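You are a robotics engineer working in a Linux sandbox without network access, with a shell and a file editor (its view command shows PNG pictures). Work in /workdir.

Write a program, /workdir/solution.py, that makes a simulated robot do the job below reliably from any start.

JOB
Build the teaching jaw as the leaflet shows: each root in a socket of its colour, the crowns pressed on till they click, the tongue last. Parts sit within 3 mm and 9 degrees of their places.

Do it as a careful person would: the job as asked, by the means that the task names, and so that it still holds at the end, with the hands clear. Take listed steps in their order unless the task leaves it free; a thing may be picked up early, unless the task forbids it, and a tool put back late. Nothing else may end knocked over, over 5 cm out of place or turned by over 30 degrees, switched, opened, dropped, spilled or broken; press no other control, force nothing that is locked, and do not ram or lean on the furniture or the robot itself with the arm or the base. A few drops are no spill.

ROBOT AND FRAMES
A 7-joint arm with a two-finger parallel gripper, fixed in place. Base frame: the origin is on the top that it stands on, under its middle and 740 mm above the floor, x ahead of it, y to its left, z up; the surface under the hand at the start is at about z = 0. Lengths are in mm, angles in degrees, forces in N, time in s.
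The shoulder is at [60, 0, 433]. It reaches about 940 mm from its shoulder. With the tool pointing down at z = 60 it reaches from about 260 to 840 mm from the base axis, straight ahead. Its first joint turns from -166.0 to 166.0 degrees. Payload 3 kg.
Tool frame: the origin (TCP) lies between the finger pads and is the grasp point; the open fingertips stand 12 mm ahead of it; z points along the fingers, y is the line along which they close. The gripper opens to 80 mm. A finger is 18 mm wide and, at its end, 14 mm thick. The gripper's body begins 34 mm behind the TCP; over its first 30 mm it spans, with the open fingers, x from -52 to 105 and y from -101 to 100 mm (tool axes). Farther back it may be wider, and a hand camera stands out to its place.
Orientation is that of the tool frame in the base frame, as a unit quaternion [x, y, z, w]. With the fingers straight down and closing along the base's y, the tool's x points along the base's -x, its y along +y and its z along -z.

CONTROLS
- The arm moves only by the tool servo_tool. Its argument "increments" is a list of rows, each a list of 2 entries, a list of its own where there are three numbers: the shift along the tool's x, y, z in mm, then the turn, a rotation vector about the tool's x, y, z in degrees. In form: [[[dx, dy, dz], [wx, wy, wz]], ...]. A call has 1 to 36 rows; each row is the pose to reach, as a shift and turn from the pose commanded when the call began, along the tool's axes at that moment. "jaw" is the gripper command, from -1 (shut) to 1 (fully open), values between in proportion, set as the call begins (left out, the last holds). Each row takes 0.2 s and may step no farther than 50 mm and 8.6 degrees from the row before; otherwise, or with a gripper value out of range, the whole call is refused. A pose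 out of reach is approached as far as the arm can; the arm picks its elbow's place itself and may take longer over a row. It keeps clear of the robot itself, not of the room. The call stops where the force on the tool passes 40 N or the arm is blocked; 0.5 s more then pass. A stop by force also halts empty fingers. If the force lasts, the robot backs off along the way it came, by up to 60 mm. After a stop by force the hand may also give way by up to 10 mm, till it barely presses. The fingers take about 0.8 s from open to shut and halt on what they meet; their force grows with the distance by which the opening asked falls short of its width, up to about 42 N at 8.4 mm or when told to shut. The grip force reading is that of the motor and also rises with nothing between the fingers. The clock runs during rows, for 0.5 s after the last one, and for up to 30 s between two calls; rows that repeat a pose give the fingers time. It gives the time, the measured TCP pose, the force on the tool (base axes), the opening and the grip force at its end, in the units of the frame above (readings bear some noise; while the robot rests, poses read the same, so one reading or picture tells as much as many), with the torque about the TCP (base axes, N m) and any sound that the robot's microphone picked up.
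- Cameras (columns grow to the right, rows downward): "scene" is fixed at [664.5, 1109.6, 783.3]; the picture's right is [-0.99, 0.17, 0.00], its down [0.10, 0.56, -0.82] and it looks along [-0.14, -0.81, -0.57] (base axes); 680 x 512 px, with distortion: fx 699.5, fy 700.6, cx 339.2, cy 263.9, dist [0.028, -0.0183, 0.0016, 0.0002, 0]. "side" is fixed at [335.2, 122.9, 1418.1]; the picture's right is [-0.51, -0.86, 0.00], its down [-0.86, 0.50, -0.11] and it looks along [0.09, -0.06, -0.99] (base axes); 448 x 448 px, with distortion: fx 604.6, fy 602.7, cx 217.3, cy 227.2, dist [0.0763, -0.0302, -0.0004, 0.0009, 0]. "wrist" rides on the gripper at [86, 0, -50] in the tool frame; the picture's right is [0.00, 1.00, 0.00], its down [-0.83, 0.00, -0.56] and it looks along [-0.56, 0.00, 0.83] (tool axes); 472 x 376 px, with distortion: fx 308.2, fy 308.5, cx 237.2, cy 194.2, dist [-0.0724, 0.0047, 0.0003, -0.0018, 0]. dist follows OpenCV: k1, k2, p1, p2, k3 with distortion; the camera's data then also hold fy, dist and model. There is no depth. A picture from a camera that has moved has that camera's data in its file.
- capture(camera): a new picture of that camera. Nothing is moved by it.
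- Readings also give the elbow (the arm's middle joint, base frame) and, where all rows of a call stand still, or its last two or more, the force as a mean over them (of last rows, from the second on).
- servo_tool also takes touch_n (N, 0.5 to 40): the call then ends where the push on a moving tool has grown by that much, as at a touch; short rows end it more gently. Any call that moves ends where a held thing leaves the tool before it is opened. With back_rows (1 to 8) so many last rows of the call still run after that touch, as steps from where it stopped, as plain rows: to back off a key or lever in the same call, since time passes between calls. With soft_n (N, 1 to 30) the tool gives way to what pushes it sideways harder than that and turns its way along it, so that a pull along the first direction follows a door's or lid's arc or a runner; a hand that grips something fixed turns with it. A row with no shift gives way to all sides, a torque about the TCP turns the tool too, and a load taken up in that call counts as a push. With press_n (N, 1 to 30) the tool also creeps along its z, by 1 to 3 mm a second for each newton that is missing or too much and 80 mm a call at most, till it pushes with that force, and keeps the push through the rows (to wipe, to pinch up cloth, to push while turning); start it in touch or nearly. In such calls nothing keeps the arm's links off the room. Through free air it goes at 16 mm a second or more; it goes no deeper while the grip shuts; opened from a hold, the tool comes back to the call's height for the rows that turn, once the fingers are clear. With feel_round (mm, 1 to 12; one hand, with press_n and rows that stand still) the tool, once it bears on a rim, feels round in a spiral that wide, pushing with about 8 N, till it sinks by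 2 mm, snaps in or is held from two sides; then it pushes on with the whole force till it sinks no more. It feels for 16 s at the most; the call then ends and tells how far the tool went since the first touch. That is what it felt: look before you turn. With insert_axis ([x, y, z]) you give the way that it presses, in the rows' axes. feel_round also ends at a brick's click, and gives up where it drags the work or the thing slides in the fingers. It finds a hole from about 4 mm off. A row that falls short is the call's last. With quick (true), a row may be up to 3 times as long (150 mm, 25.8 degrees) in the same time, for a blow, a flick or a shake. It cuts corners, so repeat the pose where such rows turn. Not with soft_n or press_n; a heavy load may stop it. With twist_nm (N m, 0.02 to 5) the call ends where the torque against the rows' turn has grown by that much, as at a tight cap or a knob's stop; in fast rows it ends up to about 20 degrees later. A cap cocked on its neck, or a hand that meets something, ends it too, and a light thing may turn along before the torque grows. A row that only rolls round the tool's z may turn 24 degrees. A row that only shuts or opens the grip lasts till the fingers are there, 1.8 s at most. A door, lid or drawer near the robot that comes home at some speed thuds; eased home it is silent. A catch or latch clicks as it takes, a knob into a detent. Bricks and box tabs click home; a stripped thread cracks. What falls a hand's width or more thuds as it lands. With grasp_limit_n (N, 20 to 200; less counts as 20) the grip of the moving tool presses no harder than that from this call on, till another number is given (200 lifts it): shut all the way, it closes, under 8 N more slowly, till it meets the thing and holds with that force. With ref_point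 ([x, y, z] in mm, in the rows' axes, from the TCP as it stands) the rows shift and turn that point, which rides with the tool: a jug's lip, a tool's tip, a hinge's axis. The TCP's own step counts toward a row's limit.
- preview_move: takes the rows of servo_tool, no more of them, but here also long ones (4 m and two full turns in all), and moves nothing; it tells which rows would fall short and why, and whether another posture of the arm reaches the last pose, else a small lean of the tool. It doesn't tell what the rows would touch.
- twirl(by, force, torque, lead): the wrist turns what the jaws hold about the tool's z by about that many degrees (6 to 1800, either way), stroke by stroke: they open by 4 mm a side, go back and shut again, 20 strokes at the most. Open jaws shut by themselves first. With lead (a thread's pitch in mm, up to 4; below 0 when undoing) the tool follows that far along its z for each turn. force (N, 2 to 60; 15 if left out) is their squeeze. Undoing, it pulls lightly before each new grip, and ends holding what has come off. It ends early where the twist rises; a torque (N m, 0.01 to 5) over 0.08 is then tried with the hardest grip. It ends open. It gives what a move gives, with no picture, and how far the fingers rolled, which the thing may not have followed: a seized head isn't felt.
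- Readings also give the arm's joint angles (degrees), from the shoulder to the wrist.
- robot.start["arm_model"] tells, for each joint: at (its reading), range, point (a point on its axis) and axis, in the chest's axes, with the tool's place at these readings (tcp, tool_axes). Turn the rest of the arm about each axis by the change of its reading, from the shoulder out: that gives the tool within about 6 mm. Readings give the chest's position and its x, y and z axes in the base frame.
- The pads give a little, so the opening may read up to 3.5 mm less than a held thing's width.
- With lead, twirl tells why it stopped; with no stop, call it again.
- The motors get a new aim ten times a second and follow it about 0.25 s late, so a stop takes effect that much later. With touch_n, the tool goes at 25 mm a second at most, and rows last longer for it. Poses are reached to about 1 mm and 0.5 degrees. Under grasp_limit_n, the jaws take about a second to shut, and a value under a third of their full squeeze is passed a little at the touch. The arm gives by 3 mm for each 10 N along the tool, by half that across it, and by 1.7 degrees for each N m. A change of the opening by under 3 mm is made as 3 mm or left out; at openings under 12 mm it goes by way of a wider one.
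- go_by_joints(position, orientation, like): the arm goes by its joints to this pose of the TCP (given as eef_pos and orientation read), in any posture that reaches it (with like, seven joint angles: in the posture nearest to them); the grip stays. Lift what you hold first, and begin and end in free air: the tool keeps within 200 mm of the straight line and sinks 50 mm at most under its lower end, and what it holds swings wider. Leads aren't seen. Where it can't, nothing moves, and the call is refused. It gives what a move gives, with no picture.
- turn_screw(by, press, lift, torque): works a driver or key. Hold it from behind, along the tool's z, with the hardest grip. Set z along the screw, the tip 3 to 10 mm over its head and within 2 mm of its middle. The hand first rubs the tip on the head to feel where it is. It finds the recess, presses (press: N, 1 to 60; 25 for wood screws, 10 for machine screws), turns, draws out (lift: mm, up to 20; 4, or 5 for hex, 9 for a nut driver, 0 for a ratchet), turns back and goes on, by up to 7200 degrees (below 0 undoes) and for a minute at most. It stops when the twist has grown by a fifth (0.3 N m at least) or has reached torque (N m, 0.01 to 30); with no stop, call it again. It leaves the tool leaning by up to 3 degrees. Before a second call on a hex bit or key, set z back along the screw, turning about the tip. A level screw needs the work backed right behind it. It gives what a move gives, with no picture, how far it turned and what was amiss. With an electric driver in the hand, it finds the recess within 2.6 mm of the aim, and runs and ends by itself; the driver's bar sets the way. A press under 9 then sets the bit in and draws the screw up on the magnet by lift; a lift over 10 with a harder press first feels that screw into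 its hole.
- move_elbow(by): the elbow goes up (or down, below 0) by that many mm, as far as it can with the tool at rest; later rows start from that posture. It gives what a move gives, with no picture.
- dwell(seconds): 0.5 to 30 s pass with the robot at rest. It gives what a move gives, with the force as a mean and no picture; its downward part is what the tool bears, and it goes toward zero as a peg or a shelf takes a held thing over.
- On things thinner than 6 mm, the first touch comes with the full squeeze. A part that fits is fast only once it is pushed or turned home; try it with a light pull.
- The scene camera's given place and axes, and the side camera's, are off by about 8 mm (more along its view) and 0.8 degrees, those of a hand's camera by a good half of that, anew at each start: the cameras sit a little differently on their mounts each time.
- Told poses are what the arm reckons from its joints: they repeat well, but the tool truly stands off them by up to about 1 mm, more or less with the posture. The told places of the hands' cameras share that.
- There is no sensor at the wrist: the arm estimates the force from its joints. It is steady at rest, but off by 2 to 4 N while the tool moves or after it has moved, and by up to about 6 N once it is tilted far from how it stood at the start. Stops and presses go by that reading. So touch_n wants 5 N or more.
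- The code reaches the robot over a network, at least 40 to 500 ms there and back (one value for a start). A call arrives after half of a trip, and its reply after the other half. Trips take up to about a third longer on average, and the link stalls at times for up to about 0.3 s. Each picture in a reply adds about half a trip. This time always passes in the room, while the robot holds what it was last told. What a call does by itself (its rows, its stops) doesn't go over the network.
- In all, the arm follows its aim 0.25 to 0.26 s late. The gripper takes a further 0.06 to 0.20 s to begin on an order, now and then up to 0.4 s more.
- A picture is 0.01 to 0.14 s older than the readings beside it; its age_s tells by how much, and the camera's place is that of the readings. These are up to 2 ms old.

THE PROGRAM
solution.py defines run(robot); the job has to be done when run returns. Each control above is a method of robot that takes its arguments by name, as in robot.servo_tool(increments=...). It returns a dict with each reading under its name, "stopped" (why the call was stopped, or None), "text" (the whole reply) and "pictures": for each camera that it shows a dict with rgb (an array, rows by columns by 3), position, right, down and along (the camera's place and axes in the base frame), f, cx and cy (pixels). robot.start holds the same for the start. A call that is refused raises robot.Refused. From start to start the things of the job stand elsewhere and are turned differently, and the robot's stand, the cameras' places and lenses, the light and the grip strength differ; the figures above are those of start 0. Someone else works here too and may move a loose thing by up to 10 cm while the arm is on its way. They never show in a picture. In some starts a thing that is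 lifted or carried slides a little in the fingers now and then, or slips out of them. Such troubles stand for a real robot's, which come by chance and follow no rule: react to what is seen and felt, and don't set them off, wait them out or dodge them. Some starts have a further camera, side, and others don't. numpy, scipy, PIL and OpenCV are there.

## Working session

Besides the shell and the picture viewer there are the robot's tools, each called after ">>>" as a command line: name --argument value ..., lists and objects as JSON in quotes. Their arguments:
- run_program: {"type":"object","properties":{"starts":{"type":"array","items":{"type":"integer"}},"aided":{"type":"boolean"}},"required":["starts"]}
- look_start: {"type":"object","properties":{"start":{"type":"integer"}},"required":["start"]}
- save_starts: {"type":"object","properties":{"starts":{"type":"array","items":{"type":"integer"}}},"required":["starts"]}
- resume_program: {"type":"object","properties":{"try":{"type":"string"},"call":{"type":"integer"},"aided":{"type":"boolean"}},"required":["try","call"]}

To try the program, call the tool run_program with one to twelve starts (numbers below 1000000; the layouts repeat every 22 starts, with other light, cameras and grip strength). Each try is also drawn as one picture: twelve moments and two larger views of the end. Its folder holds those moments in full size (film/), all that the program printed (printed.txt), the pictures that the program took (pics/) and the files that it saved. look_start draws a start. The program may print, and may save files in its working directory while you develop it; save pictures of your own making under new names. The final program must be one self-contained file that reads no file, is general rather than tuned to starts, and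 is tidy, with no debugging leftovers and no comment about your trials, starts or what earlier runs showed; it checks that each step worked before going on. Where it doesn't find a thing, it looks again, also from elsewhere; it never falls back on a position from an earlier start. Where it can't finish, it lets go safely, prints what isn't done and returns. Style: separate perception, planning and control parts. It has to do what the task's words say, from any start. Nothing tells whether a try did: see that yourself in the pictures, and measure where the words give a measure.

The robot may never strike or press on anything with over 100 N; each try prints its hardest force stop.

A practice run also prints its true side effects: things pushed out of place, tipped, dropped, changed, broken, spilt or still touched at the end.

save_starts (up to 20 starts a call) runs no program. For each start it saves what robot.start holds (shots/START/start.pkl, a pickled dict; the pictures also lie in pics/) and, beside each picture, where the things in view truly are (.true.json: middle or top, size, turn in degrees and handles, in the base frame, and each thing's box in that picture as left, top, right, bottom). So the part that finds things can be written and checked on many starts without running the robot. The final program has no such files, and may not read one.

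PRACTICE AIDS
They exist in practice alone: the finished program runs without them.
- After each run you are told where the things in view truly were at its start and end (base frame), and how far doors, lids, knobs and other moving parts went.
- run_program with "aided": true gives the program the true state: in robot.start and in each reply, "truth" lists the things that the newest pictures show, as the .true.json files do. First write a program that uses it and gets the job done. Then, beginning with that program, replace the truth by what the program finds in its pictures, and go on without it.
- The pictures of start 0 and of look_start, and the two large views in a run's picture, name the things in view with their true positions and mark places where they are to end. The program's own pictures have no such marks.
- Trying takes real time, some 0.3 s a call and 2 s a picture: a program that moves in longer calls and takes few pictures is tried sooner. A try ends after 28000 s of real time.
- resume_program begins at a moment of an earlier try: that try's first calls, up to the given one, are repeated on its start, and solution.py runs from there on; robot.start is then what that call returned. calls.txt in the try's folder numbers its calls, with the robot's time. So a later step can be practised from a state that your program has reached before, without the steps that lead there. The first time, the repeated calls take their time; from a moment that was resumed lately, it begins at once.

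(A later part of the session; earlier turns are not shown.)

```bash
cd /workdir && cat src/24_scene.py src/30_kin.py src/31_plan.py
```

```text
# ======================================================================================
# Perception: what is known of the table, and of the part in the fingers
# ======================================================================================

class Scene:
    def __init__(self):
        self.stand = Thing(STAND, np.eye(4))
        self.jaw = self.table = None
        self.jaw_support = 0.0
        self.fixtures = []
        self.sightings = []
        self.filled = set()

    def seat(self, kind, number):
        return self.jaw.pose @ kind.seats[number]

    def open_seats(self, kind):
        return [number for number in range(len(kind.seats)) if (kind, number) not in self.filled]

    def loose(self, kind):
        """The surest sightings of a kind, as many as it has parts still to be fitted."""
        own = sorted((found for found in self.sightings if found.thing.shape is kind), key=lambda found: -found.score)
        return [found.thing for found in own[:len(self.open_seats(kind))]]

    def lacks(self, kind):
        return len(self.loose(kind)) < len(self.open_seats(kind))

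    def seated(self, but=None):
        return [Thing(kind, self.seat(kind, number)) for kind, number in self.filled - {but}]

    @property
    def standing(self):
        return [self.stand, *filter(None, [self.jaw]), *self.fixtures, *self.seated()]

    @property
    def parts(self):
        return [part for kind in KINDS for part in self.loose(kind)]

    @property
    def things(self):
        return self.standing + self.parts

    def things_but(self, thing):
        return [other for other in self.things if other is not thing]

    @property
    def wanted(self):
        return [kind for kind in KINDS if self.open_seats(kind)]

    def expect(self, part):
        self.sightings.append(Fit(part, 1, 1, 100))

    def forget(self, part):
        self.sightings = [found for found in self.sightings if found.thing is not part]

    def find_jaw(self, views, calibrate=False):
        """Finds the jaw, where it was or anywhere else in the views; tells whether it did."""
        def fitted(jaw, calibrate=False):
            seated = [Thing(kind, jaw.pose @ kind.seats[number]) for kind, number in self.filled]
            return fit_jaw(jaw, views, [self.stand, *self.fixtures, *seated, *self.parts], calibrate)

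        fits = [fitted(guess) for guess in (self.jaw, spot_jaw(views)) if guess]
        best = fits and fitted(max(fits, key=lambda found: found.score).thing, calibrate)
        if not best or best.score < FAINT:
            return False
        self.jaw, self.jaw_support = best.thing, best.support
        return True

    def sight_jaw(self, view, held):
        """The jaw's pose as one view shows it, which takes up small errors of the arm; None if it seems moved."""
        found = fit_jaw(self.jaw, [view], self.things_but(self.jaw) + [held], slack=(4, 4, 0.01, 0.01, 0.01, 1))
        below = place(inverse(self.jaw.pose), held.middle)
        shift = np.linalg.norm(place(found.thing.pose, below) - held.middle)
        print("   jaw", f"{found.support:.2f}/{self.jaw_support:.2f} n{found.count} shift {shift:.1f}")  # DEV
        if found.count < 40:
            return self.jaw.pose
        return found.thing.pose if shift < 2.5 and found.support > 0.7 * self.jaw_support else None

    def seating(self, kind, number, views):
        """The part that shows at a seat, or None, and whether it is home."""
        seat = self.seat(kind, number)
        others = [self.jaw, *self.fixtures, *self.seated((kind, number))]
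        fits = [fit(Thing(kind, seat @ flat(0, 0, rise, 0)), views, [2, 1.5, 1], (0.7, 0.7, 3, 2, 2, 2), others)
                for rise in (0, 5, 10, 15, 20)]
        best = max(fits, key=lambda found: found.score * (1.2 if found is fits[0] else 1))
        proud = best.thing.pose[2, 3] - seat[2, 3]
        print("   seating", kind.name, number, f"{best.support:.2f} {best.paint:.2f} n{best.count} proud {proud:.1f}", turn_of(inverse(seat) @ best.thing.pose).round(1))  # DEV
        if best.support < 0.7 * self.jaw_support or best.paint < 0.3:
            return None, False
        return best.thing, abs(proud) < 2.2

    def find_fixtures(self, views):
        self.table, self.fixtures = Table(views), []
        for shape in (LEAFLET, TRAY, TRAY, GLOVE_BOX, JAR):
            self.fixtures += filter(None, [find_fixture(shape, views, self.standing, self.table)])

    def find_all_parts(self, views):
        corners = place(self.jaw.pose, block([-560, 560], [-400, 400], [0]))[:, :2]
        self.sightings = find_parts(views, self.standing, self.table, corners.min(0), corners.max(0), self.wanted)

    def unmoved(self, views, centre, reach):
        """Whether the jaw and the trays about a spot stand as they did."""
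        for thing in around(centre, [self.jaw] + [thing for thing in self.fixtures if thing.shape is TRAY], reach):
            again = fit(thing, views, [2, 1.5, 1], others=self.things_but(thing))
            print("   unmoved", thing.shape.name, f"{again.support:.2f} n{again.count}", np.round(difference(again.thing.pose, thing.pose), 1))  # DEV
            if again.count > 60 and (again.support < 0.2 or difference(again.thing.pose, thing.pose)[0] > 5):
                return False
        return True

    def update(self, views, centre, reach):
        """Takes in close views of a square of the table."""
        def in_sight(part):
            return (np.abs(part.middle - centre)[:2].max() < reach
                    and len(nearest_views(views, part.middle, self.standing)) > 1)

        expected = [found.thing for found in self.sightings if in_sight(found.thing)]
        self.sightings = [found for found in self.sightings if found.thing not in expected]
        self.sightings += find_parts(views, self.things, self.table, centre[:2] - reach, centre[:2] + reach,
                                     self.wanted, expected)


def held_in(view, part, doubt):
    """The part as it sits in the fingers. A slide or a turn must fit better than a steady hold, unless in doubt."""
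    closing = view.tool[:3, 1]
    across = unit(np.cross(closing, UP))
    axes = np.c_[across, closing, np.cross(across, closing)]

    def best(starts, slack):
        return max((fit(start, [view], [2.5, 1.5, 1, 0.7], slack, axes=axes) for start in starts),
                   key=lambda found: found.score)

    def moved(part, slide, turn):
        grip = pose(view.tool[:3, 3])
        return Thing(part.shape, grip @ pose(-slide * UP, turn) @ inverse(grip) @ part.pose)

    side = part.pose[:3, np.abs(closing @ part.pose[:3, :2]).argmax()]
    squaring = np.degrees(np.cross(side, closing) * np.sign(side @ closing))
    starts = [part] + [moved(part, 0, share * squaring) for share in (0.5, 1) if np.linalg.norm(squaring) > 4]
    steady = best(starts, (0.4, 0.4, 2, 1, 0.7, 1.5))
    pitches = (0, -7, 7, -15, 15) if part.shape.rooted else (0,)
    loose = best([moved(steady.thing, slide, pitch * closing) for slide in (-4, 0, 4, 8) for pitch in pitches],
                 (0.8, 0.5, 3, 2, 5 if part.shape.rooted or doubt else 1, 3))
    flip = best([Thing(part.shape, steady.thing.pose @ flat(0, 0, 0, 180))], (0.4, 0.4, 2, 1, 0.7, 1.5)) if part.shape.keyed else Fit(part)  # DEV
    tell = lambda f: f"{f.score:.2f} {((f.thing.pose - part.pose)[:3, 3] @ axes).round(1)} {(turn_of(f.thing.pose @ inverse(part.pose)) @ axes).round(1)}"  # DEV
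    print("   hold", tell(steady), "|", tell(loose), f"flip {flip.score:.2f}")  # DEV
    found = loose if loose.score > steady.score * (1.05 if doubt else 1.4) else steady
    return found.thing if found.score > FAINT else part
# ======================================================================================
# Planning: kinematics
# ======================================================================================

class Kinematics:
    """Forward and inverse kinematics from the robot's own description, for batches of postures."""

    def __init__(self, start):
        model = start["arm_model"]
        chest = np.eye(4)
        chest[:3, :3] = np.transpose(start["chest axes"])
        chest[:3, 3] = start["chest position"]
        self.home = np.array(model["at"], float)
        self.low, self.high = np.transpose(model["range"])
        self.points = place(chest, model["point"])
        self.axes = unit(np.array(model["axis"]) @ chest[:3, :3].T)
        self.tool = np.eye(4)
        self.tool[:3, :3] = Rotation.from_matrix(chest[:3, :3] @ np.transpose(model["tool_axes"])).as_matrix()
        self.tool[:3, 3] = place(chest, model["tcp"])
        self.shoulder = self.points[1]
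        self.length = np.linalg.norm(np.diff(self.points[[1, 3, 5]], axis=0), axis=1).sum()
        self.wrist = place(inverse(self.tool), self.points[5])
        self.cross = np.array([np.cross(np.eye(3), axis) for axis in self.axes])

    def forward(self, q):
        """Tool poses, joint points and joint axes for postures q (n x 7)."""
        angle = np.radians(np.atleast_2d(q) - self.home)
        R, t = np.tile(np.eye(3), (len(angle), 1, 1)), np.zeros((len(angle), 3))
        points, axes = [], []
        for a, point, axis, K in zip(angle.T[:, :, None, None], self.points, self.axes, self.cross):
            points.append(R @ point + t)
            axes.append(R @ axis)
            R = R @ (np.eye(3) + np.sin(a) * K + (1 - np.cos(a)) * (K @ K))
            t = points[-1] - R @ point
        T = np.tile(np.eye(4), (len(angle), 1, 1))
        T[:, :3, :3], T[:, :3, 3] = R @ self.tool[:3, :3], R @ self.tool[:3, 3] + t
        return T, np.stack(points, 1), np.stack(axes, 1)

    def spare(self, tools):
        """By how much the arm is longer than it must be for these tool poses; the wrist circles the tool's axis."""
        x, y, z = np.einsum("ni,nij->jn", self.shoulder - tools[:, :3, 3], tools[:, :3, :3])
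        return self.length - np.hypot(np.hypot(x, y) - np.hypot(*self.wrist[:2]), z - self.wrist[2])

    def solve(self, targets, seeds, rounds=45):
        """Postures near the seeds that reach the targets, and which of them do."""
        low, high = self.low + 2, self.high - 2
        q = np.clip(seeds, low, high)
        for k in range(rounds + 1):
            T, points, axes = self.forward(q)
            turn = Rotation.from_matrix(targets[:, :3, :3] @ T[:, :3, :3].transpose(0, 2, 1)).as_rotvec()
            error = np.c_[targets[:, :3, 3] - T[:, :3, 3], 200 * turn]
            size = np.linalg.norm(error, axis=1)
            if k == rounds or size.max() < 0.05:
                break
            J = np.concatenate([np.cross(axes, T[:, None, :3, 3] - points), 200 * axes], 2)
            freedom = np.clip(np.minimum(q - low, high - q) / 12, 0.02, 1)[:, :, None]
            damping = (20 + 6 * size)[:, None, None] * np.eye(6)
            step = (freedom * J) @ np.linalg.solve(J.transpose(0, 2, 1) @ (freedom * J) + damping, error[..., None])
            step = np.degrees(step[..., 0])
            q = np.clip(q + step / np.maximum(1, np.abs(step).max(1, keepdims=True) / 15), low, high)
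        return q, size < 0.6

    def postures(self, targets):
        """Several postures for each target (n x m x 7), elbow up or swung aside, and which are valid."""
        targets = np.asarray(targets)
        offset = targets[:, :3, 3] - self.shoulder
        azimuth = np.degrees(np.arctan2(offset[:, 1], offset[:, 0]))
        heading = np.degrees(np.arctan2(targets[:, 0, 1], targets[:, 1, 1]))
        stretch = np.clip((np.hypot(offset[:, 0], offset[:, 1]) - 300) / 500, 0, 1)
        middle = (self.low[6] + self.high[6]) / 2
        seeds = []
        for swing, twist in ((0, 0), (35, 0), (-35, 0), (0, 70), (0, -70)):
            roll = middle + wrap(azimuth + heading + twist - middle)
            seeds.append(np.c_[azimuth - swing * 0.7, 15 + 45 * stretch, swing + 0 * roll, 155 - 85 * stretch,
                               twist + 0 * roll, 15 + 35 * stretch, roll])
        seeds = np.stack(seeds, 1)
        q, valid = self.solve(np.repeat(targets, seeds.shape[1], 0), seeds.reshape(-1, 7))
        return q.reshape(seeds.shape), valid.reshape(seeds.shape[:2])

    def strain(self, q):
        """How awkward postures are: near a joint's end, or with the elbow or forearm twisted."""
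        room = np.minimum(q - self.low, self.high - q)
        return (np.clip(1 - room / 15, 0, 1) ** 2).sum(-1) + (np.abs(q[..., 2]) + 0.7 * np.abs(q[..., 4])) / 100



# ======================================================================================
# Planning: room, routes and viewpoints
# ======================================================================================

TRANSIT_ROOM = 18


def downward(position, heading, lean=0.0):
    """Tool pose with the fingers down; the camera looks along the heading, and a lean tips the fingers that way."""
    return flat(*position, heading) @ pose(turn=(0, 180 - lean, 0))


def aimed(target, heading, pitch, distance):
    """Tool pose whose camera looks at the target from that distance, by pitch off the vertical."""
    return downward(target, heading, pitch - CAMERA_PITCH) @ pose(
        -CAMERA_MOUNT[:3, 3] - distance * CAMERA_MOUNT[:3, 2])


def carried(tools, balls):
    """The balls of the hand in the base frame, for each tool pose."""
    centres = balls[..., :3] @ tools[..., :3, :3].swapaxes(-1, -2) + tools[..., None, :3, 3]
    return np.concatenate([centres, np.broadcast_to(balls[..., 3:], centres[..., :1].shape)], -1)


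def room(balls, things, far=30):
    """Each ball's clearance from the table and the things; beyond far it isn't told."""
    centres, radii = balls[..., :3], balls[..., 3]
    gaps = np.minimum(centres[..., 2], radii + far)
    for thing in things:
        local = place(inverse(thing.pose), centres)
        near = (np.abs(local - thing.shape.middle) - thing.shape.half).max(-1) < gaps
        if near.any():
            along = local[near] @ FACETS.T
            gaps[near] = np.min([gaps[near]] + [(along - bounds).max(1) for bounds in thing.shape.bounds], 0)
    return gaps - radii


class Planner:
    def __init__(self, kinematics):
        self.kinematics = kinematics
        self.failed = []

    def failures_at(self, tool):
        """How often something has gone wrong with the tool at about this pose."""
        return sum(np.less(difference(tool, other), (12, 12)).all() for other in self.failed)

    def links(self, q):
        """The forearm and wrist as balls, for each posture."""
        _, points, axes = self.kinematics.forward(q)
        elbow, wrist = points[:, 3], points[:, 5]
        centres = [elbow + share * (wrist - elbow) for share in (0, 0.3, 0.55, 0.8)]
        centres += [wrist + side * axes[:, 5] for side in (-60, 0, 60)]
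        return np.dstack([np.stack(centres, 1), np.tile([80, 70, 70, 75, 62, 62, 62], (len(elbow), 1))])

    def reach(self, tools, things, near):
        """For each tool pose, its best posture and that posture's cost, infinite where there is none."""
        q, valid = self.kinematics.postures(tools)
        valid[valid] = room(self.links(q[valid]), things).min(1, initial=99) > 8
        cost = np.where(valid, self.kinematics.strain(q) + np.abs(q - near).max(2) / 250, np.inf)
        return q[np.arange(len(q)), cost.argmin(1)], cost.min(1)

    def routes(self, start, goal, hand, things):
        """Yields lists of postures through which the arm can swing from start to goal, the simplest first."""
        def clearance(q):
            tools = self.kinematics.forward(q)[0]
            return room(np.hstack([carried(tools, hand), self.links(q)]), things).min(1), tools[:, :3, 3]

        @functools.cache
        def free(a, b):
            turn = np.abs(stops[b] - stops[a]).max()
            share = np.linspace(0, 1, int(turn / 2) + 6)[:, None]
            gaps, path = clearance(stops[a] + share * (stops[b] - stops[a]))
            stray = np.linalg.norm(path - path[0] - share * (path[-1] - path[0]), axis=1).max()
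            sink = min(path[0, 2], path[-1, 2]) - path[:, 2].min()
            gone, left = (np.linalg.norm(path - end, axis=1) for end in path[[0, -1]])
            needed = np.minimum(gaps[0] - 1 + 0.15 * gone, gaps[-1] - 1 + 0.15 * left).clip(max=TRANSIT_ROOM)
            return (gaps >= needed).all() and stray < 180 and sink < 40

        stops = [start, goal]
        if free(0, 1):
            yield [goal]
        stops += list(self.waypoints(start, goal))
        vias = 2 + np.flatnonzero(clearance(np.array(stops[2:]))[0] > TRANSIT_ROOM)
        for count in (1, 2):
            chains = [(0, *chain, 1) for chain in itertools.permutations(vias, count)]
            chains.sort(key=lambda chain: np.abs(np.diff([stops[k] for k in chain], axis=0)).sum())
            for chain in chains:
                if all(free(*leg) for leg in zip(chain, chain[1:])):
                    yield [stops[k] for k in chain[1:]]

    def waypoints(self, start, goal):
        """Postures above the start, the goal and the way between them, and tall postures facing either."""
        seeds = np.repeat(start + np.array([[0], [0.5], [1]]) * (goal - start), 3, 0)
        tools = self.kinematics.forward(seeds)[0]
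        outward = tools[:, :2, 3] - self.kinematics.shoulder[:2]
        rise = np.tile([50, 120, 220], 3)
        radius = np.linalg.norm(outward, axis=1)
        tools[:, :2, 3] += unit(outward) * np.clip(radius.clip(380, 700) - radius, -rise / 2, rise / 2)[:, None]
        tools[:, 2, 3] += rise
        q, valid = self.kinematics.solve(tools, seeds)
        facing = np.degrees(np.arctan2(outward[:, 1], outward[:, 0]))
        tall = [(facing[k], -8, 0, 138, 0, 50, seeds[k, 6]) for k in (0, 3, 6)]
        return np.vstack([q[valid], tall])

    def viewpoints(self, tools, spots, count, views, things, occluders, camera, start, hand):
        """Yields (tool, posture) for the candidates that add the most new sight of the spots, best first."""
        def sight(cameras):
            rays = (spots - cameras[:, None, :3, 3])
            local = rays @ cameras[:, :3, :3]
            pixels = (local @ camera.K.T)[..., :2] / local[..., 2:].clip(1)
            framed = ((pixels > 25) & (pixels < (camera.size[0] - 25, FINGER_ROW))).all(2) & (local[..., 2] > 1)
            for k in np.flatnonzero(framed.any(1)):
                framed[k, framed[k]] = ~hidden(cameras[k, :3, 3], spots[framed[k]], occluders)
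            return unit(rays), framed * np.minimum(1, sharp / np.linalg.norm(rays, axis=2)) ** 1.5

        tools = tools[room(carried(tools, hand), things).min(1) > TRANSIT_ROOM]
        if not len(tools):
            return
        q, cost = self.reach(tools, things, start)
        tools, q = tools[np.isfinite(cost)], q[np.isfinite(cost)]
        if not len(tools):
            return
        sharp = 1.2 * (tools @ CAMERA_MOUNT)[:, 2, 3].min()
        directions, worth = sight(np.array([*(tools @ CAMERA_MOUNT), *(view.pose for view in views)]))
        chosen = list(range(len(tools), len(worth)))
        for _ in range(count):
            alike = np.exp((np.einsum("csk,psk->cps", directions[:len(tools)], directions[chosen]) - 1) / 0.25)
            gain = (worth[:len(tools)] / (0.5 + ((0.15 + alike) * worth[chosen]).sum(1)) ** 2).sum(1)
            gain /= 1 + 0.5 * self.kinematics.strain(q) + np.abs(q - start).max(1) / 400
            gain[[k for k in chosen if k < len(tools)]] = 0
            if gain.max() <= 0:
                return
            chosen.append(gain.argmax())
            start = q[chosen[-1]]
            yield tools[chosen[-1]], start
```

```bash
cd /workdir && cat src/32_grasp.py src/40_arm.py; cat sv.py
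```

```text
# ======================================================================================
# Planning: grasps, and transfers of a part to its seat or to a spot for a better grasp
# ======================================================================================

CARRY_HEIGHT = 88
GRIP_PLAY = 9
LEANS = np.array([10, *range(20, 71, 5), 80, *range(90, 181, 15)])
# Ways out of a site, once the hand has risen clear of the part: straight up, or slanting to get from under something.
EXITS = [UP] + [place(flat(0, 0, 0, heading), unit(np.array([1, 0, 0.7]))) for heading in range(0, 360, 45)]


@dataclass(eq=False)
class Grasp:
    """The tool's pose in the part's frame, and the width between the pads."""
    pose: np.ndarray
    width: float

    @property
    def lean(self):
        return 180 - tilt_of(self.pose)


@dataclass(eq=False)
class Site:
    """Where a grasp takes or leaves a part, and how the arm gets there: from the hover by way of the entry."""
    grasp: Grasp
    rest: np.ndarray
    cost: float = 0.0
    seat: int = None
    entry: np.ndarray = None
    hover: np.ndarray = None
    posture: np.ndarray = None

    @property
    def tool(self):
        return self.rest @ self.grasp.pose

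    def way_out(self, tool):
        """The entry and the hover for a tool pose that has been corrected a little."""
        return [shifted(tool, (stop - self.tool)[:3, 3]) for stop in (self.entry, self.hover)]


def cheapest(sites):
    return sorted((site for site in sites if site.cost < np.inf), key=lambda site: site.cost)


@functools.lru_cache(100)
def grasps_along(kind, heading, roll):
    """Poses, widths and costs of the grasps that close along one direction and meet the kind well inside the pads."""
    frame = flat(0, 0, kind.grip, heading) @ pose(turn=(roll, 0, 0))
    cells = block(np.arange(-24, 25), [0], np.arange(-28, 23))
    front, back = np.full(len(cells), -np.inf), np.full(len(cells), np.inf)
    for piece in kind.pieces:
        sides = ConvexHull(place(inverse(frame), piece)).equations
        facing = sides[:, 1] + 1e-9
        crossing = -(cells @ sides[:, :3].T + sides[:, 3]) / facing
        low, high = crossing[:, facing < 0].max(1), crossing[:, facing > 0].min(1)
        front, back = np.where(low < high, [np.maximum(front, high), np.minimum(back, low)], [front, back])
    cells, front, back = (values[front > back] for values in (cells, front, back))
    askew = abs(wrap(heading, 90))
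    found = []
    for lean in (0, *LEANS, *-LEANS):
        shifts = np.unique(block(-np.sign(lean) * np.array([0, 4, 7, 9, 11]), [0], [-12, -8, -4, 0, 3, 6, 9]), axis=0)
        turned = downward((0, 0, 0), 0, lean)
        inset = ((9, 1, 12) - np.abs((cells - shifts[:, None]) @ turned[:3, :3]))[..., ::2].min(-1)
        (near, far), inner = ((np.where(inset > edge, back, 99).min(1), np.where(inset > edge, front, -99).max(1))
                              for edge in (0, 2.5))
        width = far - near
        slope = width - (inner[1] - inner[0])
        costs = (abs(lean) / 30 + askew / 15 + min(askew / 5, 1) + abs(roll) / 4 + np.abs(shifts).sum(1) / 10
                 + 2 * slope)
        poses = np.tile(turned, (len(shifts), 1, 1))
        poses[:, :3, 3] = shifts + np.outer(near + far, (0, 0.5, 0))
        good = ((inset > 2.5).sum(1) > 20) & (slope < 1.5) & (width < 80 - GRIP_PLAY)
        found.append((frame @ poses[good], width[good], costs[good]))
    return [np.concatenate(column) for column in zip(*found)]


def closings(part):
    """Groups of closing directions (heading, roll) in the part's frame, the soundest first."""
    headings = range(0, 360, 15)
    groups = [[(heading, 0) for heading in headings if abs(wrap(heading, 90)) in askew]
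              for askew in ([0], [15], [30, 45])]
    if tilt_of(part.pose) > 5:
        level_heading = round(np.degrees(np.arctan2(part.pose[2, 1], part.pose[2, 0])))
        groups[0] += [(level_heading, 0), (level_heading + 180, 0)]
    groups += [list(itertools.product(headings, (-roll, roll))) for roll in (10, 20, 30)]
    return groups + [list(itertools.product(range(0, 360, 5), (-roll, roll))) for roll in (6, 16)]


def lowered(kind, T):
    """The pose moved up or down till the part's lowest corner is on the table."""
    return shifted(T, -place(T, kind.corners)[:, 2].min() * UP)


class Transfers:
    """Plans how to move one part: a source and a target site with the same grasp."""

    def __init__(self, planner, scene, part, start, without=None):
        self.planner, self.scene, self.part, self.kind, self.start = planner, scene, part, part.shape, start
        self.things = [thing for thing in scene.things if thing not in (part, without)]
        self.closings = closings(part)
        self.taken = {}

    def hardship(self, paths, widths, things):
        """The cost of little room and a stretched arm along each path of tool poses; infinite where it can't be."""
        spare = self.planner.kinematics.spare(paths[:, 0])
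        costs = np.where((spare > 4) & (paths[:, 0, 2, 2] < -0.3), np.exp(-np.abs(spare) / 12), np.inf)
        possible = np.flatnonzero(costs < np.inf)
        for batch in np.array_split(possible, len(possible) // 200 + 1) if len(possible) else ():
            hands = np.array([hand_balls(round(width + GRIP_PLAY)) for width in widths[batch]])
            gaps = room(carried(paths[batch], hands[:, None]), things, 12).min(1)
            margin = np.minimum(gaps[:, :FINGER_BALLS].min(1) - 0.3, gaps[:, FINGER_BALLS:].min(1) / 2.5 - 1)
            costs[batch] += np.where(margin > 0, 0.5 / (0.4 + np.abs(margin)), np.inf)
        return costs

    def roomy(self, sites, path, things):
        if sites:
            paths, widths = np.array([path(site) for site in sites]), np.array([site.grasp.width for site in sites])
            for site, cost in zip(sites, self.hardship(paths, widths, things)):
                site.cost += cost
        return cheapest(sites)

    def leaving(self, site, direction):
        """A copy of the site with its way out in that direction."""
        balls = carried(site.tool, hand_balls(round(site.grasp.width)))
        lowest = min((balls[:, 2] - balls[:, 3]).min(), place(site.rest, self.kind.corners)[:, 2].min())
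        entry = shifted(site.tool, 30 * UP)
        hover = shifted(entry, direction * max(0, CARRY_HEIGHT - 30 - lowest) / direction[2])
        return replace(site, entry=entry, hover=hover, cost=site.cost + 2 * (direction is not UP))

    def reachable(self, sites):
        kinematics = self.planner.kinematics
        low, costs = self.planner.reach(np.array([site.tool for site in sites]), self.things, self.start)
        high, valid = kinematics.solve(np.array([site.hover for site in sites]), low)
        valid &= room(self.planner.links(high), self.things).min(1) > 8
        for site, cost, posture in zip(sites, np.where(valid, costs + kinematics.strain(high), np.inf), high):
            site.cost, site.posture = site.cost + cost + 4 * self.planner.failures_at(site.tool), posture
        return cheapest(sites)

    def accessible(self, sites, things, limit, exits):
        """The cheapest of the sites from which the hand gets out, and which the arm reaches all the way."""
        def path(site):
            return [shifted(start, share * (end - start)[:3, 3]) for share in (0.2, 0.45, 0.7, 1)
                    for start, end in ((site.tool, site.entry), (site.entry, site.hover))]

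        chosen = []
        for first in range(0, min(len(sites), 3000), 50):
            options = [self.roomy([self.leaving(site, direction) for site in sites[first:first + 50]], path, things)
                       for direction in exits]
            batch = list({(site.grasp, id(site.rest)): site for site in cheapest(sum(options, []))[::-1]}.values())
            chosen += self.reachable(batch) if batch else []
            if len(chosen) >= limit:
                break
        return cheapest(chosen)[:limit]

    def sources(self, group, exits):
        things = self.things + [self.part]
        if group not in self.taken:
            sites = []
            for closing in self.closings[group]:
                poses, widths, costs = grasps_along(self.kind, *closing)
                costs = costs + self.hardship((self.part.pose @ poses)[:, None], widths, things)
                sites += [Site(Grasp(poses[k], widths[k]), self.part.pose, costs[k])
                          for k in np.flatnonzero(costs < np.inf)]
            self.taken[group] = cheapest(sites)
        if (group, len(exits)) not in self.taken:
            self.taken[group, len(exits)] = self.accessible(self.taken[group], things, 150, exits)
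        return self.taken[group, len(exits)]

    def target(self, sites):
        """The best of these target sites, or None."""
        found = self.accessible(self.roomy(sites, lambda site: [site.tool], self.things), self.things, 10, EXITS[:1])
        return found[0] if found else None

    def best(self, targets_of, groups, count):
        """The cheapest pair of a source and a target, from the first group of closings that has one, or None."""
        for group, exits in itertools.product(range(groups), (EXITS[:1], EXITS[1:])):
            sources = {source.grasp: source for source in self.sources(group, exits)[:count]}
            if target := self.target([replace(target, cost=target.cost + source.cost)
                                      for source in sources.values() for target in targets_of(source.grasp)]):
                return sources[target.grasp], target
        return None

    def seats(self, grasp):
        """A root may be let go a little above its socket's floor; what is pressed on needs a straight grasp."""
        if not self.kind.rooted and grasp.lean > 14:
            return []
        return [Site(grasp, self.scene.seat(self.kind, seat) @ flat(0, 0, rise, yaw), rise / 4, seat)
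                for seat in self.scene.open_seats(self.kind) for yaw in ((0,) if self.kind.keyed else (0, 180))
                for rise in ((0, 6, 12, 15) if self.kind.rooted else (0,))]

    def free_spots(self):
        """Spots on the table, well within reach and clear of all things, the nearest first."""
        spots = level(0, 25).reshape(-1, 3)
        radius = np.linalg.norm(spots - self.planner.kinematics.shoulder * (1, 1, 0), axis=1)
        spots = spots[(radius > 340) & (radius < 660) & (self.scene.table.margin(spots) > 80)]
        clear = np.min([depth(spots + 8 * UP, thing) for thing in self.things], 0) - self.kind.radius
        away = np.linalg.norm(spots - self.part.middle, axis=1)
        rating = np.where((clear > 15) & (away > 50), clear.clip(max=80) - away / 8, -np.inf)
        chosen = []
        while len(chosen) < 4 and rating.max() > -np.inf:
            chosen.append(spots[rating.argmax()])
            rating[np.linalg.norm(spots - chosen[-1], axis=1) < 70] = -np.inf
        return chosen

    def on_table(self, grasp, attitude, cost):
        attitude = lowered(self.kind, attitude)
        if (attitude @ grasp.pose)[2, 2] > -0.3:
            return []
        return [Site(grasp, flat(*spot, yaw) @ attitude, cost + rank / 4)
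                for rank, spot in enumerate(self.free_spots) for yaw in range(0, 360, 60)]

    def standing(self, grasp):
        """Sites that stand the part up; a broad one may be let go at a tilt, and rights itself."""
        tilts = (0,) if self.kind.rooted or grasp.lean < 50 else (0, 15, -15, 30, -30)
        return [site for tilt in tilts
                for site in self.on_table(grasp, pose(turn=tilt * grasp.pose[:3, 1]), abs(tilt) / 8)]

    def lying(self, grasp):
        """Sites that lay the part on its side, in the open."""
        axis = unit(grasp.pose[:3, 1] * (1, 1, 0))
        return [site for tilt in (90, -90)
                for site in self.on_table(grasp, pose(turn=tilt * axis) @ pose(-self.kind.middle), 0)]

    def direct(self):
        return self.best(self.seats, 4 if self.kind.rooted else 1, 150)

    def aside(self):
        return self.best(self.standing, len(self.closings), 60)

    def plan(self):
        """Straight to the seat, unless that is much more awkward than standing the part up in the open first."""
        direct = self.direct()
        if direct and direct[1].cost < 7:
            return direct
        staged = self.aside()
        if staged and direct:
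            there = stood(Thing(self.kind, staged[1].rest), [])
            onward = Transfers(self.planner, self.scene, there, self.start, self.part).direct()
            risk = 2 * self.kind.radius / self.kind.half[0] - 3
            return staged if onward and staged[1].cost + onward[1].cost + risk < direct[1].cost else direct
        if staged or direct or tilt_of(self.part.pose) < 10:
            return staged or direct
        return self.best(self.lying, len(self.closings), 20)

    def onward(self, grasp, to_seat):
        """The best target for a part that is already in the fingers, or None."""
        for targets_of in (self.seats, self.standing, self.lying)[not to_seat:]:
            if target := self.target(targets_of(grasp)):
                return target
        return None


# ======================================================================================
# Control
# ======================================================================================

SQUEEZE = 36
GIVE = 0.3  # mm by which the arm gives for each newton along the tool


class Arm:
    def __init__(self, robot):
        self.robot = robot
        self.cameras = {name: Camera(picture) for name, picture in robot.start["pictures"].items()}
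        self.read(robot.start)

    def read(self, reply, target=None):
        """Takes in the readings. Rows count from the commanded pose, which lies between target and reading."""
        self.pose = pose(reply["eef_pos"])
        self.pose[:3, :3] = Rotation.from_quat(reply["orientation"]).as_matrix()
        self.joints, self.gap = np.array(reply["joint angles"]), reply["finger_gap"]
        self.force, self.stopped = reply["ft_force"], reply.get("stopped")
        self.clicked = any(sound in (reply.get("heard") or "") for sound in ("snap", "click"))
        self.commanded = self.pose
        if target is not None and not self.stopped and np.all(np.less(difference(self.pose, target), (2, 1))):
            self.commanded = between(self.pose, target, 0.6)

    def swing(self, target, posture):
        self.read(self.robot.go_by_joints(position=target[:3, 3].tolist(), like=np.asarray(posture).tolist(),
                                          orientation=Rotation.from_matrix(target[:3, :3]).as_quat().tolist()), target)

    def rows(self, target, speed, hold=1):
        distance, angle = difference(self.commanded, target)
        count = int(min(35 - hold, max(distance / (0.2 * speed), angle / 6)) + 1)
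        steps = [inverse(self.commanded) @ between(self.commanded, target, min(1, k / count))
                 for k in range(1, count + hold + 1)]
        return [[step[:3, 3].tolist(), turn_of(step).tolist()] for step in steps]

    def move(self, target, speed=120, hold=1, **options):
        """Goes along a straight line and tells whether it got there."""
        self.read(self.robot.servo_tool(increments=self.rows(target, speed, hold), **options), target)
        return difference(self.pose, target)[0] < 2

    def feel(self, target, force=12):
        """Goes slowly along a straight line, as far as nothing resists."""
        return self.move(target, 25, touch_n=force)

    def stay(self, rows, **options):
        self.read(self.robot.servo_tool(increments=[[[0, 0, 0], [0, 0, 0]]] * rows, **options), self.commanded)

    def open(self, width):
        self.stay(1, jaw=float(np.clip(width / 40 - 1, -1, 1)))

    def shut(self):
        self.stay(2, jaw=-1, grasp_limit_n=SQUEEZE)

    def press(self, force, rows=6, **options):
        """Pushes straight down with that force, eases off again, and tells whether something clicked."""
        self.stay(rows, press_n=force, insert_axis=(-self.pose[2, :3]).tolist(), **options)
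        clicked = self.clicked
        if not self.stopped:
            self.commanded = shifted(self.pose, -GIVE * max(self.force[2], 0) * UP)
            self.move(self.pose, 25)
        return clicked or self.clicked

    def look(self, name="wrist"):
        picture = self.robot.capture(camera=name)["pictures"][name]
        return View(self.cameras[name], picture, *((self.pose, self.gap) if name == "wrist" else ()))
"""offline helpers for survey logs"""
import pickle, glob, sys, time
from prog import *
import prog, tl
np.set_printoptions(suppress=True, precision=2, linewidth=160)
def load(path):
    L = pickle.load(open(path, 'rb'))
    for e in L['log']:
        e['pic']['rgb'] = cv2.imdecode(e['pic']['rgb'], cv2.IMREAD_COLOR)
    return L
def survey_log(s): return load(f'/workdir/runs/{"010" if s <= 10 else "011"}_start{s}/log.pkl')
def tool_of(e):
    T = pose(e['eef_pos']); T[:3, :3] = Rotation.from_quat(e['orientation']).as_matrix(); return T
def views_of(L):
    cam = Camera(L['start']['pictures']['wrist'])
    V = []
    for e in L['log']:
        if e['name'] != 'wrist': continue
        v = View(cam, e['pic'], tool_of(e), e['gap'])
        v.rgb = cv2.remap(e['pic']['rgb'], *cam.maps, cv2.INTER_CUBIC, borderMode=cv2.BORDER_REPLICATE)
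        V.append(v)
    return V
def truths(L):
    T = {}
    for src in [L['start'].get('truth')] + [e['truth'] for e in L['log']]:
        if not src: continue
        for t in (src['things'] if isinstance(src, dict) else src):
            T.setdefault((t['name'], tuple(np.round(np.array(t['centre']) / 5))), t)
    return list(T.values())
def mosaic(imgs, cols):
    h = max(i.shape[0] for i in imgs); w = max(i.shape[1] for i in imgs)
    rows = -(-len(imgs) // cols); M = np.zeros((rows * h, cols * w, 3), np.uint8)
    for k, i in enumerate(imgs):
        M[k // cols * h:k // cols * h + i.shape[0], k % cols * w:k % cols * w + i.shape[1]] = i
    return M
def save(name, rgb): cv2.imwrite('/workdir/v/' + name + '.png', np.ascontiguousarray(rgb[..., ::-1]))
def overlay(v, things, zoom=3, centre=None, size=None, others=(), step=1.5, gain=1.0, col=(0,255,255)):
    img = (v.rgb.astype(np.float32) * gain).clip(0, 255).astype(np.uint8)
    if centre is None: x0 = y0 = 0; w, h = img.shape[1::-1]
    else:
        c = v.project(np.asarray(centre, float)); w = h = size
        x0, y0 = int(c[0] - w / 2), int(c[1] - h / 2)
    M = np.array([[zoom, 0, -x0 * zoom + (zoom - 1) / 2], [0, zoom, -y0 * zoom + (zoom - 1) / 2]], float)
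    out = cv2.warpAffine(img, M, (int(w * zoom), int(h * zoom)), flags=cv2.INTER_CUBIC)
    for t in things:
        if not v.faces(t): continue
        p, n, k = outline(v, t, others, step)
        for q in v.project(p) @ M[:, :2].T + M[:, 2]:
            x, y = int(round(q[0])), int(round(q[1]))
            if 0 <= x < out.shape[1] and 0 <= y < out.shape[0]: out[y, x] = col
    return out
def old_views(run, he, names=None):
    S = [s for s in pickle.load(open(f'/workdir/runs/{run}/shots.pkl', 'rb')) if names is None or s['name'] in names]
    cam = Camera(S[0]['pic']); cam.correction = pose(he[:3], he[3:]); V = []
    for s in S:
        v = View(cam, s['pic'], None, s['gap']); v.name = s['name']
        v.rgb = cv2.remap(s['pic']['rgb'], *cam.maps, cv2.INTER_CUBIC, borderMode=cv2.BORDER_REPLICATE); V.append(v)
    return V
HE0, HE16 = [4.04,4.56,-5.1,.34,-.16,.58], [2.71,-2.39,-1.7,.06,.21,.37]
J0, J16 = flat(425.77,57.65,0,-134.56), flat(290.38,289.52,0,-89.86)
SH={s.name:s for s in (STAND,JAW,LEAFLET,TRAY,GLOVE_BOX,JAR,*KINDS)}
def scene_of(s):
    L=survey_log(s); V=views_of(L); V[0].camera.balance(V); fx,c=pickle.load(open('/workdir/fix.pkl','rb'))[s]; V[0].camera.correction=c
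    for v in V: v.settle()
    return L,V,[Thing(SH[n],T) for n,T in fx]

def scene12(s):
    L=load(f'/workdir/runs/012_start{s}/log.pkl'); V=views_of(L); V[0].camera.balance(V[:-6]); fx,c=pickle.load(open(f'/workdir/v/fix12_{s}.pkl','rb')); V[0].camera.correction=c
    for v in V: v.settle()
    return L,V,[Thing(SH[n],T) for n,T in fx]
def scene(s): return scene12(s) if s in (0,5,6,7,9,12,14,20,21) else scene_of(s)
class Run:
    """a recorded job run: R.view(i), R.scene(i)"""
    def __init__(s,name):
        s.L=pickle.load(open(f'/workdir/runs/{name}/log.pkl','rb')); s.log=s.L['log']; s.cam=Camera(s.L['start']['pictures']['wrist'])
        for e in s.log[:40]:
            if e['name']=='wrist': View(s.cam,dict(e['pic'],rgb=np.zeros((376,472,3),np.uint8)),tool_of(e),e['gap'])
        s.cam.correction=s.log[-1]['correction']; s.cam.cast=s.log[-1]['cast']; s.table=None
    def view(s,i):
        e=s.log[i]; p=dict(e['pic'],rgb=cv2.imdecode(e['pic']['rgb'],cv2.IMREAD_COLOR))
        cam=s.cam if e['name']=='wrist' else Camera(p)
        v=View(cam,p,*((tool_of(e),e['gap']) if e['name']=='wrist' else ())); v.rgb=cv2.remap(p['rgb'],*cam.maps,cv2.INTER_CUBIC,borderMode=cv2.BORDER_REPLICATE); return v
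    def scene(s,i,table=False):
        e=s.log[i]; S=Scene(); th=lambda d:d and Thing(SH[d[0]],d[1])
        S.jaw=th(e['jaw']); S.fixtures=[th(d) for d in e['fixtures']]; S.sightings=[Fit(th(d),a,b,c) for d,a,b,c in e['sightings']]; S.filled={(SH[n],k) for n,k in e['filled']}
        if table:
            s.table=s.table or Table([s.view(k) for k in range(1,21)]); S.table=s.table
        return S
    def held(s,i):
        d=s.log[i]['held']; return d and Thing(SH[d[0]],tool_of(s.log[i])@d[1])
    def truth(s,i):
        tr=s.log[i]['truth']; return (tr['things'] if isinstance(tr,dict) else tr) or []
```

```bash
cd /workdir && for c in 164 204 295; do echo "== 20 $c"; awk -v c=$c '$1>=c-5 && $1<=c+1' runs/014_start20/calls2.txt | cut -c1-260; done; grep -n "met something" -B4 runs/014_start20/out.txt | cut -c1-220 | head -30; echo; echo == 12; awk '$1>=1324 && $1<=1331' runs/014_start12/calls2.txt | cut -c1-260;  grep -n "met something" -B4 runs/014_start12/out.txt | cut -c1-220 | head
```

```text
== 20 164
159 go_by_joints [320.   47.6 108.2] {} -> t375.6 [320.6, 47.2, 107.5] F[-0.4, -2.5, -0.4] gap24.8 gf0.0 None None q[-66.9, 46.8, 23.6, 155.1, -108.5, -13.0, -203.3]
161 servo_tool [[0, 0, 0], [0, 0, 0]] {'jaw': -0.23225402053015498} -> t377.4 [320.6, 47.2, 107.7] F[-0.5, -2.5, -0.6] gap30.8 gf0.1 None None q[-66.9, 46.7, 23.6, 155.2, -108.4, -13.0, -203.2]
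162 servo_tool [[0.7, 0.0, -0.1], [0.5, -0.7, 0.7]] {} -> t378.5 [320.4, 47.4, 108.7] F[0.0, -2.1, -1.6] gap30.8 gf0.0 None None q[-64.9, 45.2, 23.0, 155.5, -107.6, -13.4, -201.5]
163 servo_tool [[-52.6, -1.5, 71.5], [0.0, 0.1, -0.1]] {'touch_n': 12} -> t383.4 [320.7, 47.9, 22.6] F[-0.4, -5.1, -0.9] gap30.8 gf0.1 stopped in row 19: the force on the tool changed by as much as was asked; the commanded pose now lies on the row's line, as f
164 servo_tool [[-1.9, -0.3, 2.3], [0.2, -0.1, -0.1]] {'touch_n': 12} -> t384.7 [320.7, 47.9, 22.3] F[-1.1, -4.7, 6.0] gap30.6 gf0.1 None None q[-70.8, 66.7, 24.5, 140.3, -132.5, -3.8, -185.4]
165 servo_tool [[0, 0, 0], [0, 0, 0]] {'jaw': -0.010000000000000009} -> t386.4 [320.4, 47.1, 23.4] F[-2.0, -5.1, 2.3] gap39.4 gf0.0 None None q[-71.3, 66.7, 24.7, 140.5, -132.8, -3.7, -185.4]
== 20 204
200 go_by_joints [404.3  48.4 104.2] {} -> t489.1 [404.7, 48.0, 104.0] F[0.9, -1.2, -0.6] gap28.9 gf0.1 None None q[19.9, 22.0, -5.5, 161.0, 17.0, -4.1, -83.8]
202 servo_tool [[0, 0, 0], [0, 0, 0]] {'jaw': -0.23144765846477466} -> t490.8 [404.8, 48.2, 104.0] F[1.1, -1.0, -0.5] gap31.9 gf0.0 None None q[19.9, 22.0, -5.5, 161.0, 16.9, -4.1, -83.8]
203 servo_tool [[-0.1, 0.6, -0.2], [4.6, -0.8, 1.2]] {} -> t491.9 [404.1, 48.5, 104.4] F[1.8, -1.7, -1.3] gap31.9 gf0.1 None None q[17.4, 23.3, -2.3, 162.8, 17.3, -11.9, -82.6]
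204 servo_tool [[12.2, 89.9, 49.5], [0.0, -0.1, 0.0]] {'touch_n': 12} -> t496.9 [323.9, 49.0, 48.3] F[0.2, -2.8, 0.3] gap31.9 gf0.0 None None q[21.3, 39.7, -5.6, 167.9, 1.9, -32.6, -65.3]
205 servo_tool [[0, 0, 0], [0, 0, 0]] {'jaw': 0.022499999999999964} -> t498.3 [324.1, 48.9, 48.3] F[-0.2, -3.4, 0.3] gap40.9 gf0.0 None None q[21.2, 39.7, -5.5, 167.9, 2.1, -32.5, -65.0]
== 20 295
290 go_by_joints [174.2 209.2 130. ] {} -> t734.8 [174.2, 208.9, 129.7] F[-0.4, -2.0, -1.3] gap28.8 gf0.1 None None q[61.7, 13.6, -2.6, 159.3, 9.5, 42.1, -179.1]
292 servo_tool [[0, 0, 0], [0, 0, 0]] {'jaw': -0.24710138619306066} -> t736.4 [174.3, 208.9, 129.7] F[-0.3, -2.1, -1.3] gap28.8 gf0.1 None None q[61.6, 13.6, -2.5, 159.3, 9.6, 42.0, -179.1]
293 servo_tool [[-0.2, -0.2, -0.1], [-0.0, 0.0, -0.0]] {} -> t737.5 [174.3, 208.9, 129.7] F[-0.4, -2.0, -1.3] gap28.8 gf0.1 None None q[61.6, 13.6, -2.5, 159.3, 9.6, 42.0, -179.1]
294 servo_tool [[50.4, -0.1, 72.0], [-0.0, 0.0, -0.0]] {'touch_n': 12} -> t739.4 [174.2, 209.1, 108.7] F[-0.4, -1.7, 0.6] gap28.8 gf0.0 None None q[61.0, 18.4, -1.7, 158.1, 10.5, 38.6, -179.9]
295 servo_tool [[38.2, -0.1, 54.7], [-0.1, 0.0, -0.1]] {'touch_n': 12} -> t740.5 [174.2, 209.1, 108.7] F[-0.4, -1.7, 0.6] gap28.8 gf0.0 None None q[61.0, 18.4, -1.7, 158.1, 10.5, 38.6, -179.9]
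296 servo_tool [[0, 0, 0], [0, 0, 0]] {'jaw': -0.05500000000000005} -> t741.8 [174.2, 209.1, 108.6] F[-0.3, -1.6, 0.6] gap37.8 gf0.1 None None q[61.0, 18.4, -1.7, 158.1, 10.5, 38.6, -179.9]
44-[157 p54 t338]    unmoved jaw 0.42 n216 [0.8 0. ]
45-[157 p54 t338]    unmoved tray 0.70 n223 [0.5 0.2]
46-[157 p54 t338] canine [321.   45.2   8.2] yaw -27 tilt 83 lean119 askew15 roll-10 w21.7 tcp[11. -3. 30.] tools 37->30 cost17.0 TABLE [ 350. -232.] tilt90
47-[160 p55 t376]    hover 0.73 0.78 127 [1.2 0.9] [0.4 1. ] 0.64 0.72
48:[164 p55 t385] SETBACK the hand met something on its way down to the canine
--
60-[199 p64 t455]    unmoved jaw 0.54 n154 [0.7 0.1]
61-[199 p64 t455]    unmoved tray 0.64 n278 [2.2 0.8]
62-[199 p64 t455] canine [320.6  45.6   7.6] yaw -28 tilt 83 lean80 askew15 roll10 w21.7 tcp[ 7. -2. 30.] tools 3->10 cost13.8 SLANT TABLE [ 425. -257.] tilt90
63-[201 p65 t489]    hover 0.56 0.76 160 [1.4 1.2] [0.1 4.8] 0.58 0.79
64:[204 p65 t497] SETBACK the hand met something on its way down to the canine
--
104-[279 p81 t708]    short -0.2 [0.5 0.2] [2.1, -2.3, -0.6] False 
105-[283 p82 t713]    seating canine 1 0.68 0.52 n74 proud 0.4 [-0.1 -0.4 -0.1]
106-[289 p85 t726] premolar [171.5 206.2  24. ] yaw -41 tilt 0 lean35 askew0 roll0 w21.1 tcp[-0.  4. 42.] tools 35->35 cost4.0 seat0 z18
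107-[291 p86 t735]    hover 0.76 0.89 147 [0.9 0.7] [0.2 0.1] 0.65 0.81
108:[295 p86 t740] SETBACK the hand met something on its way down to the premolar

== 12
1325 go_by_joints [ 192.  -122.6  106. ] {} -> t2986.5 [191.5, -122.1, 105.8] F[0.5, -0.6, -0.3] gap46.6 gf0.0 None None q[-50.0, 20.3, -1.7, 161.5, 22.6, 43.6, -1.6]
1327 servo_tool [[0, 0, 0], [0, 0, 0]] {'jaw': 0.4860624641049527} -> t2988.5 [191.7, -122.2, 105.9] F[0.5, -0.5, -0.4] gap59.6 gf0.1 None None q[-49.9, 20.3, -1.7, 161.5, 22.7, 43.6, -1.7]
1328 servo_tool [[-0.0, 0.1, -0.2], [0.0, -0.0, -0.1]] {} -> t2989.6 [191.7, -122.2, 105.9] F[0.5, -0.5, -0.3] gap59.6 gf0.1 None None q[-49.9, 20.3, -1.7, 161.5, 22.7, 43.6, -1.7]
1329 servo_tool [[-62.3, 0.1, 62.1], [-0.0, 0.0, -0.0]] {'touch_n': 12} -> t2990.8 [191.9, -122.6, 104.0] F[0.8, 0.0, -1.8] gap59.6 gf0.0 None None q[-49.9, 20.7, -1.6, 161.4, 22.8, 43.3, -1.8]
1330 servo_tool [[-60.7, 0.1, 60.9], [-0.0, 0.0, -0.0]] {'touch_n': 12} -> t2991.9 [191.9, -122.5, 104.0] F[0.8, 0.0, -1.8] gap59.6 gf0.0 None None q[-49.9, 20.7, -1.6, 161.4, 22.8, 43.3, -1.8]
1331 servo_tool [[0, 0, 0], [0, 0, 0]] {'jaw': 0.7149999999999999} -> t2993.2 [192.9, -122.1, 104.3] F[5.6, 0.8, -0.6] gap67.7 gf0.0 None None q[-49.9, 20.7, -1.5, 161.3, 23.0, 43.3, -1.8]
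401-[1315 p476 t2959] SETBACK the arm finds no way to the tongue
402-[1324 p479 t2976]    unmoved tray 0.55 n78 [4.  0.3]
403-[1324 p479 t2976] tongue [ 192.  -122.6   12.6] yaw 17 tilt 0 lean45 askew0 roll0 w50.4 tcp[-0.  0. 18.] tools 45->45 cost4.2 TABLE [ 275. -275.] tilt0
404-[1326 p480 t2986]    hover 0.78 0.89 113 [0.6 0.2] [0.2 0.1] 0.71 0.87
405:[1330 p480 t2992] SETBACK the hand met something on its way down to the tongue
```

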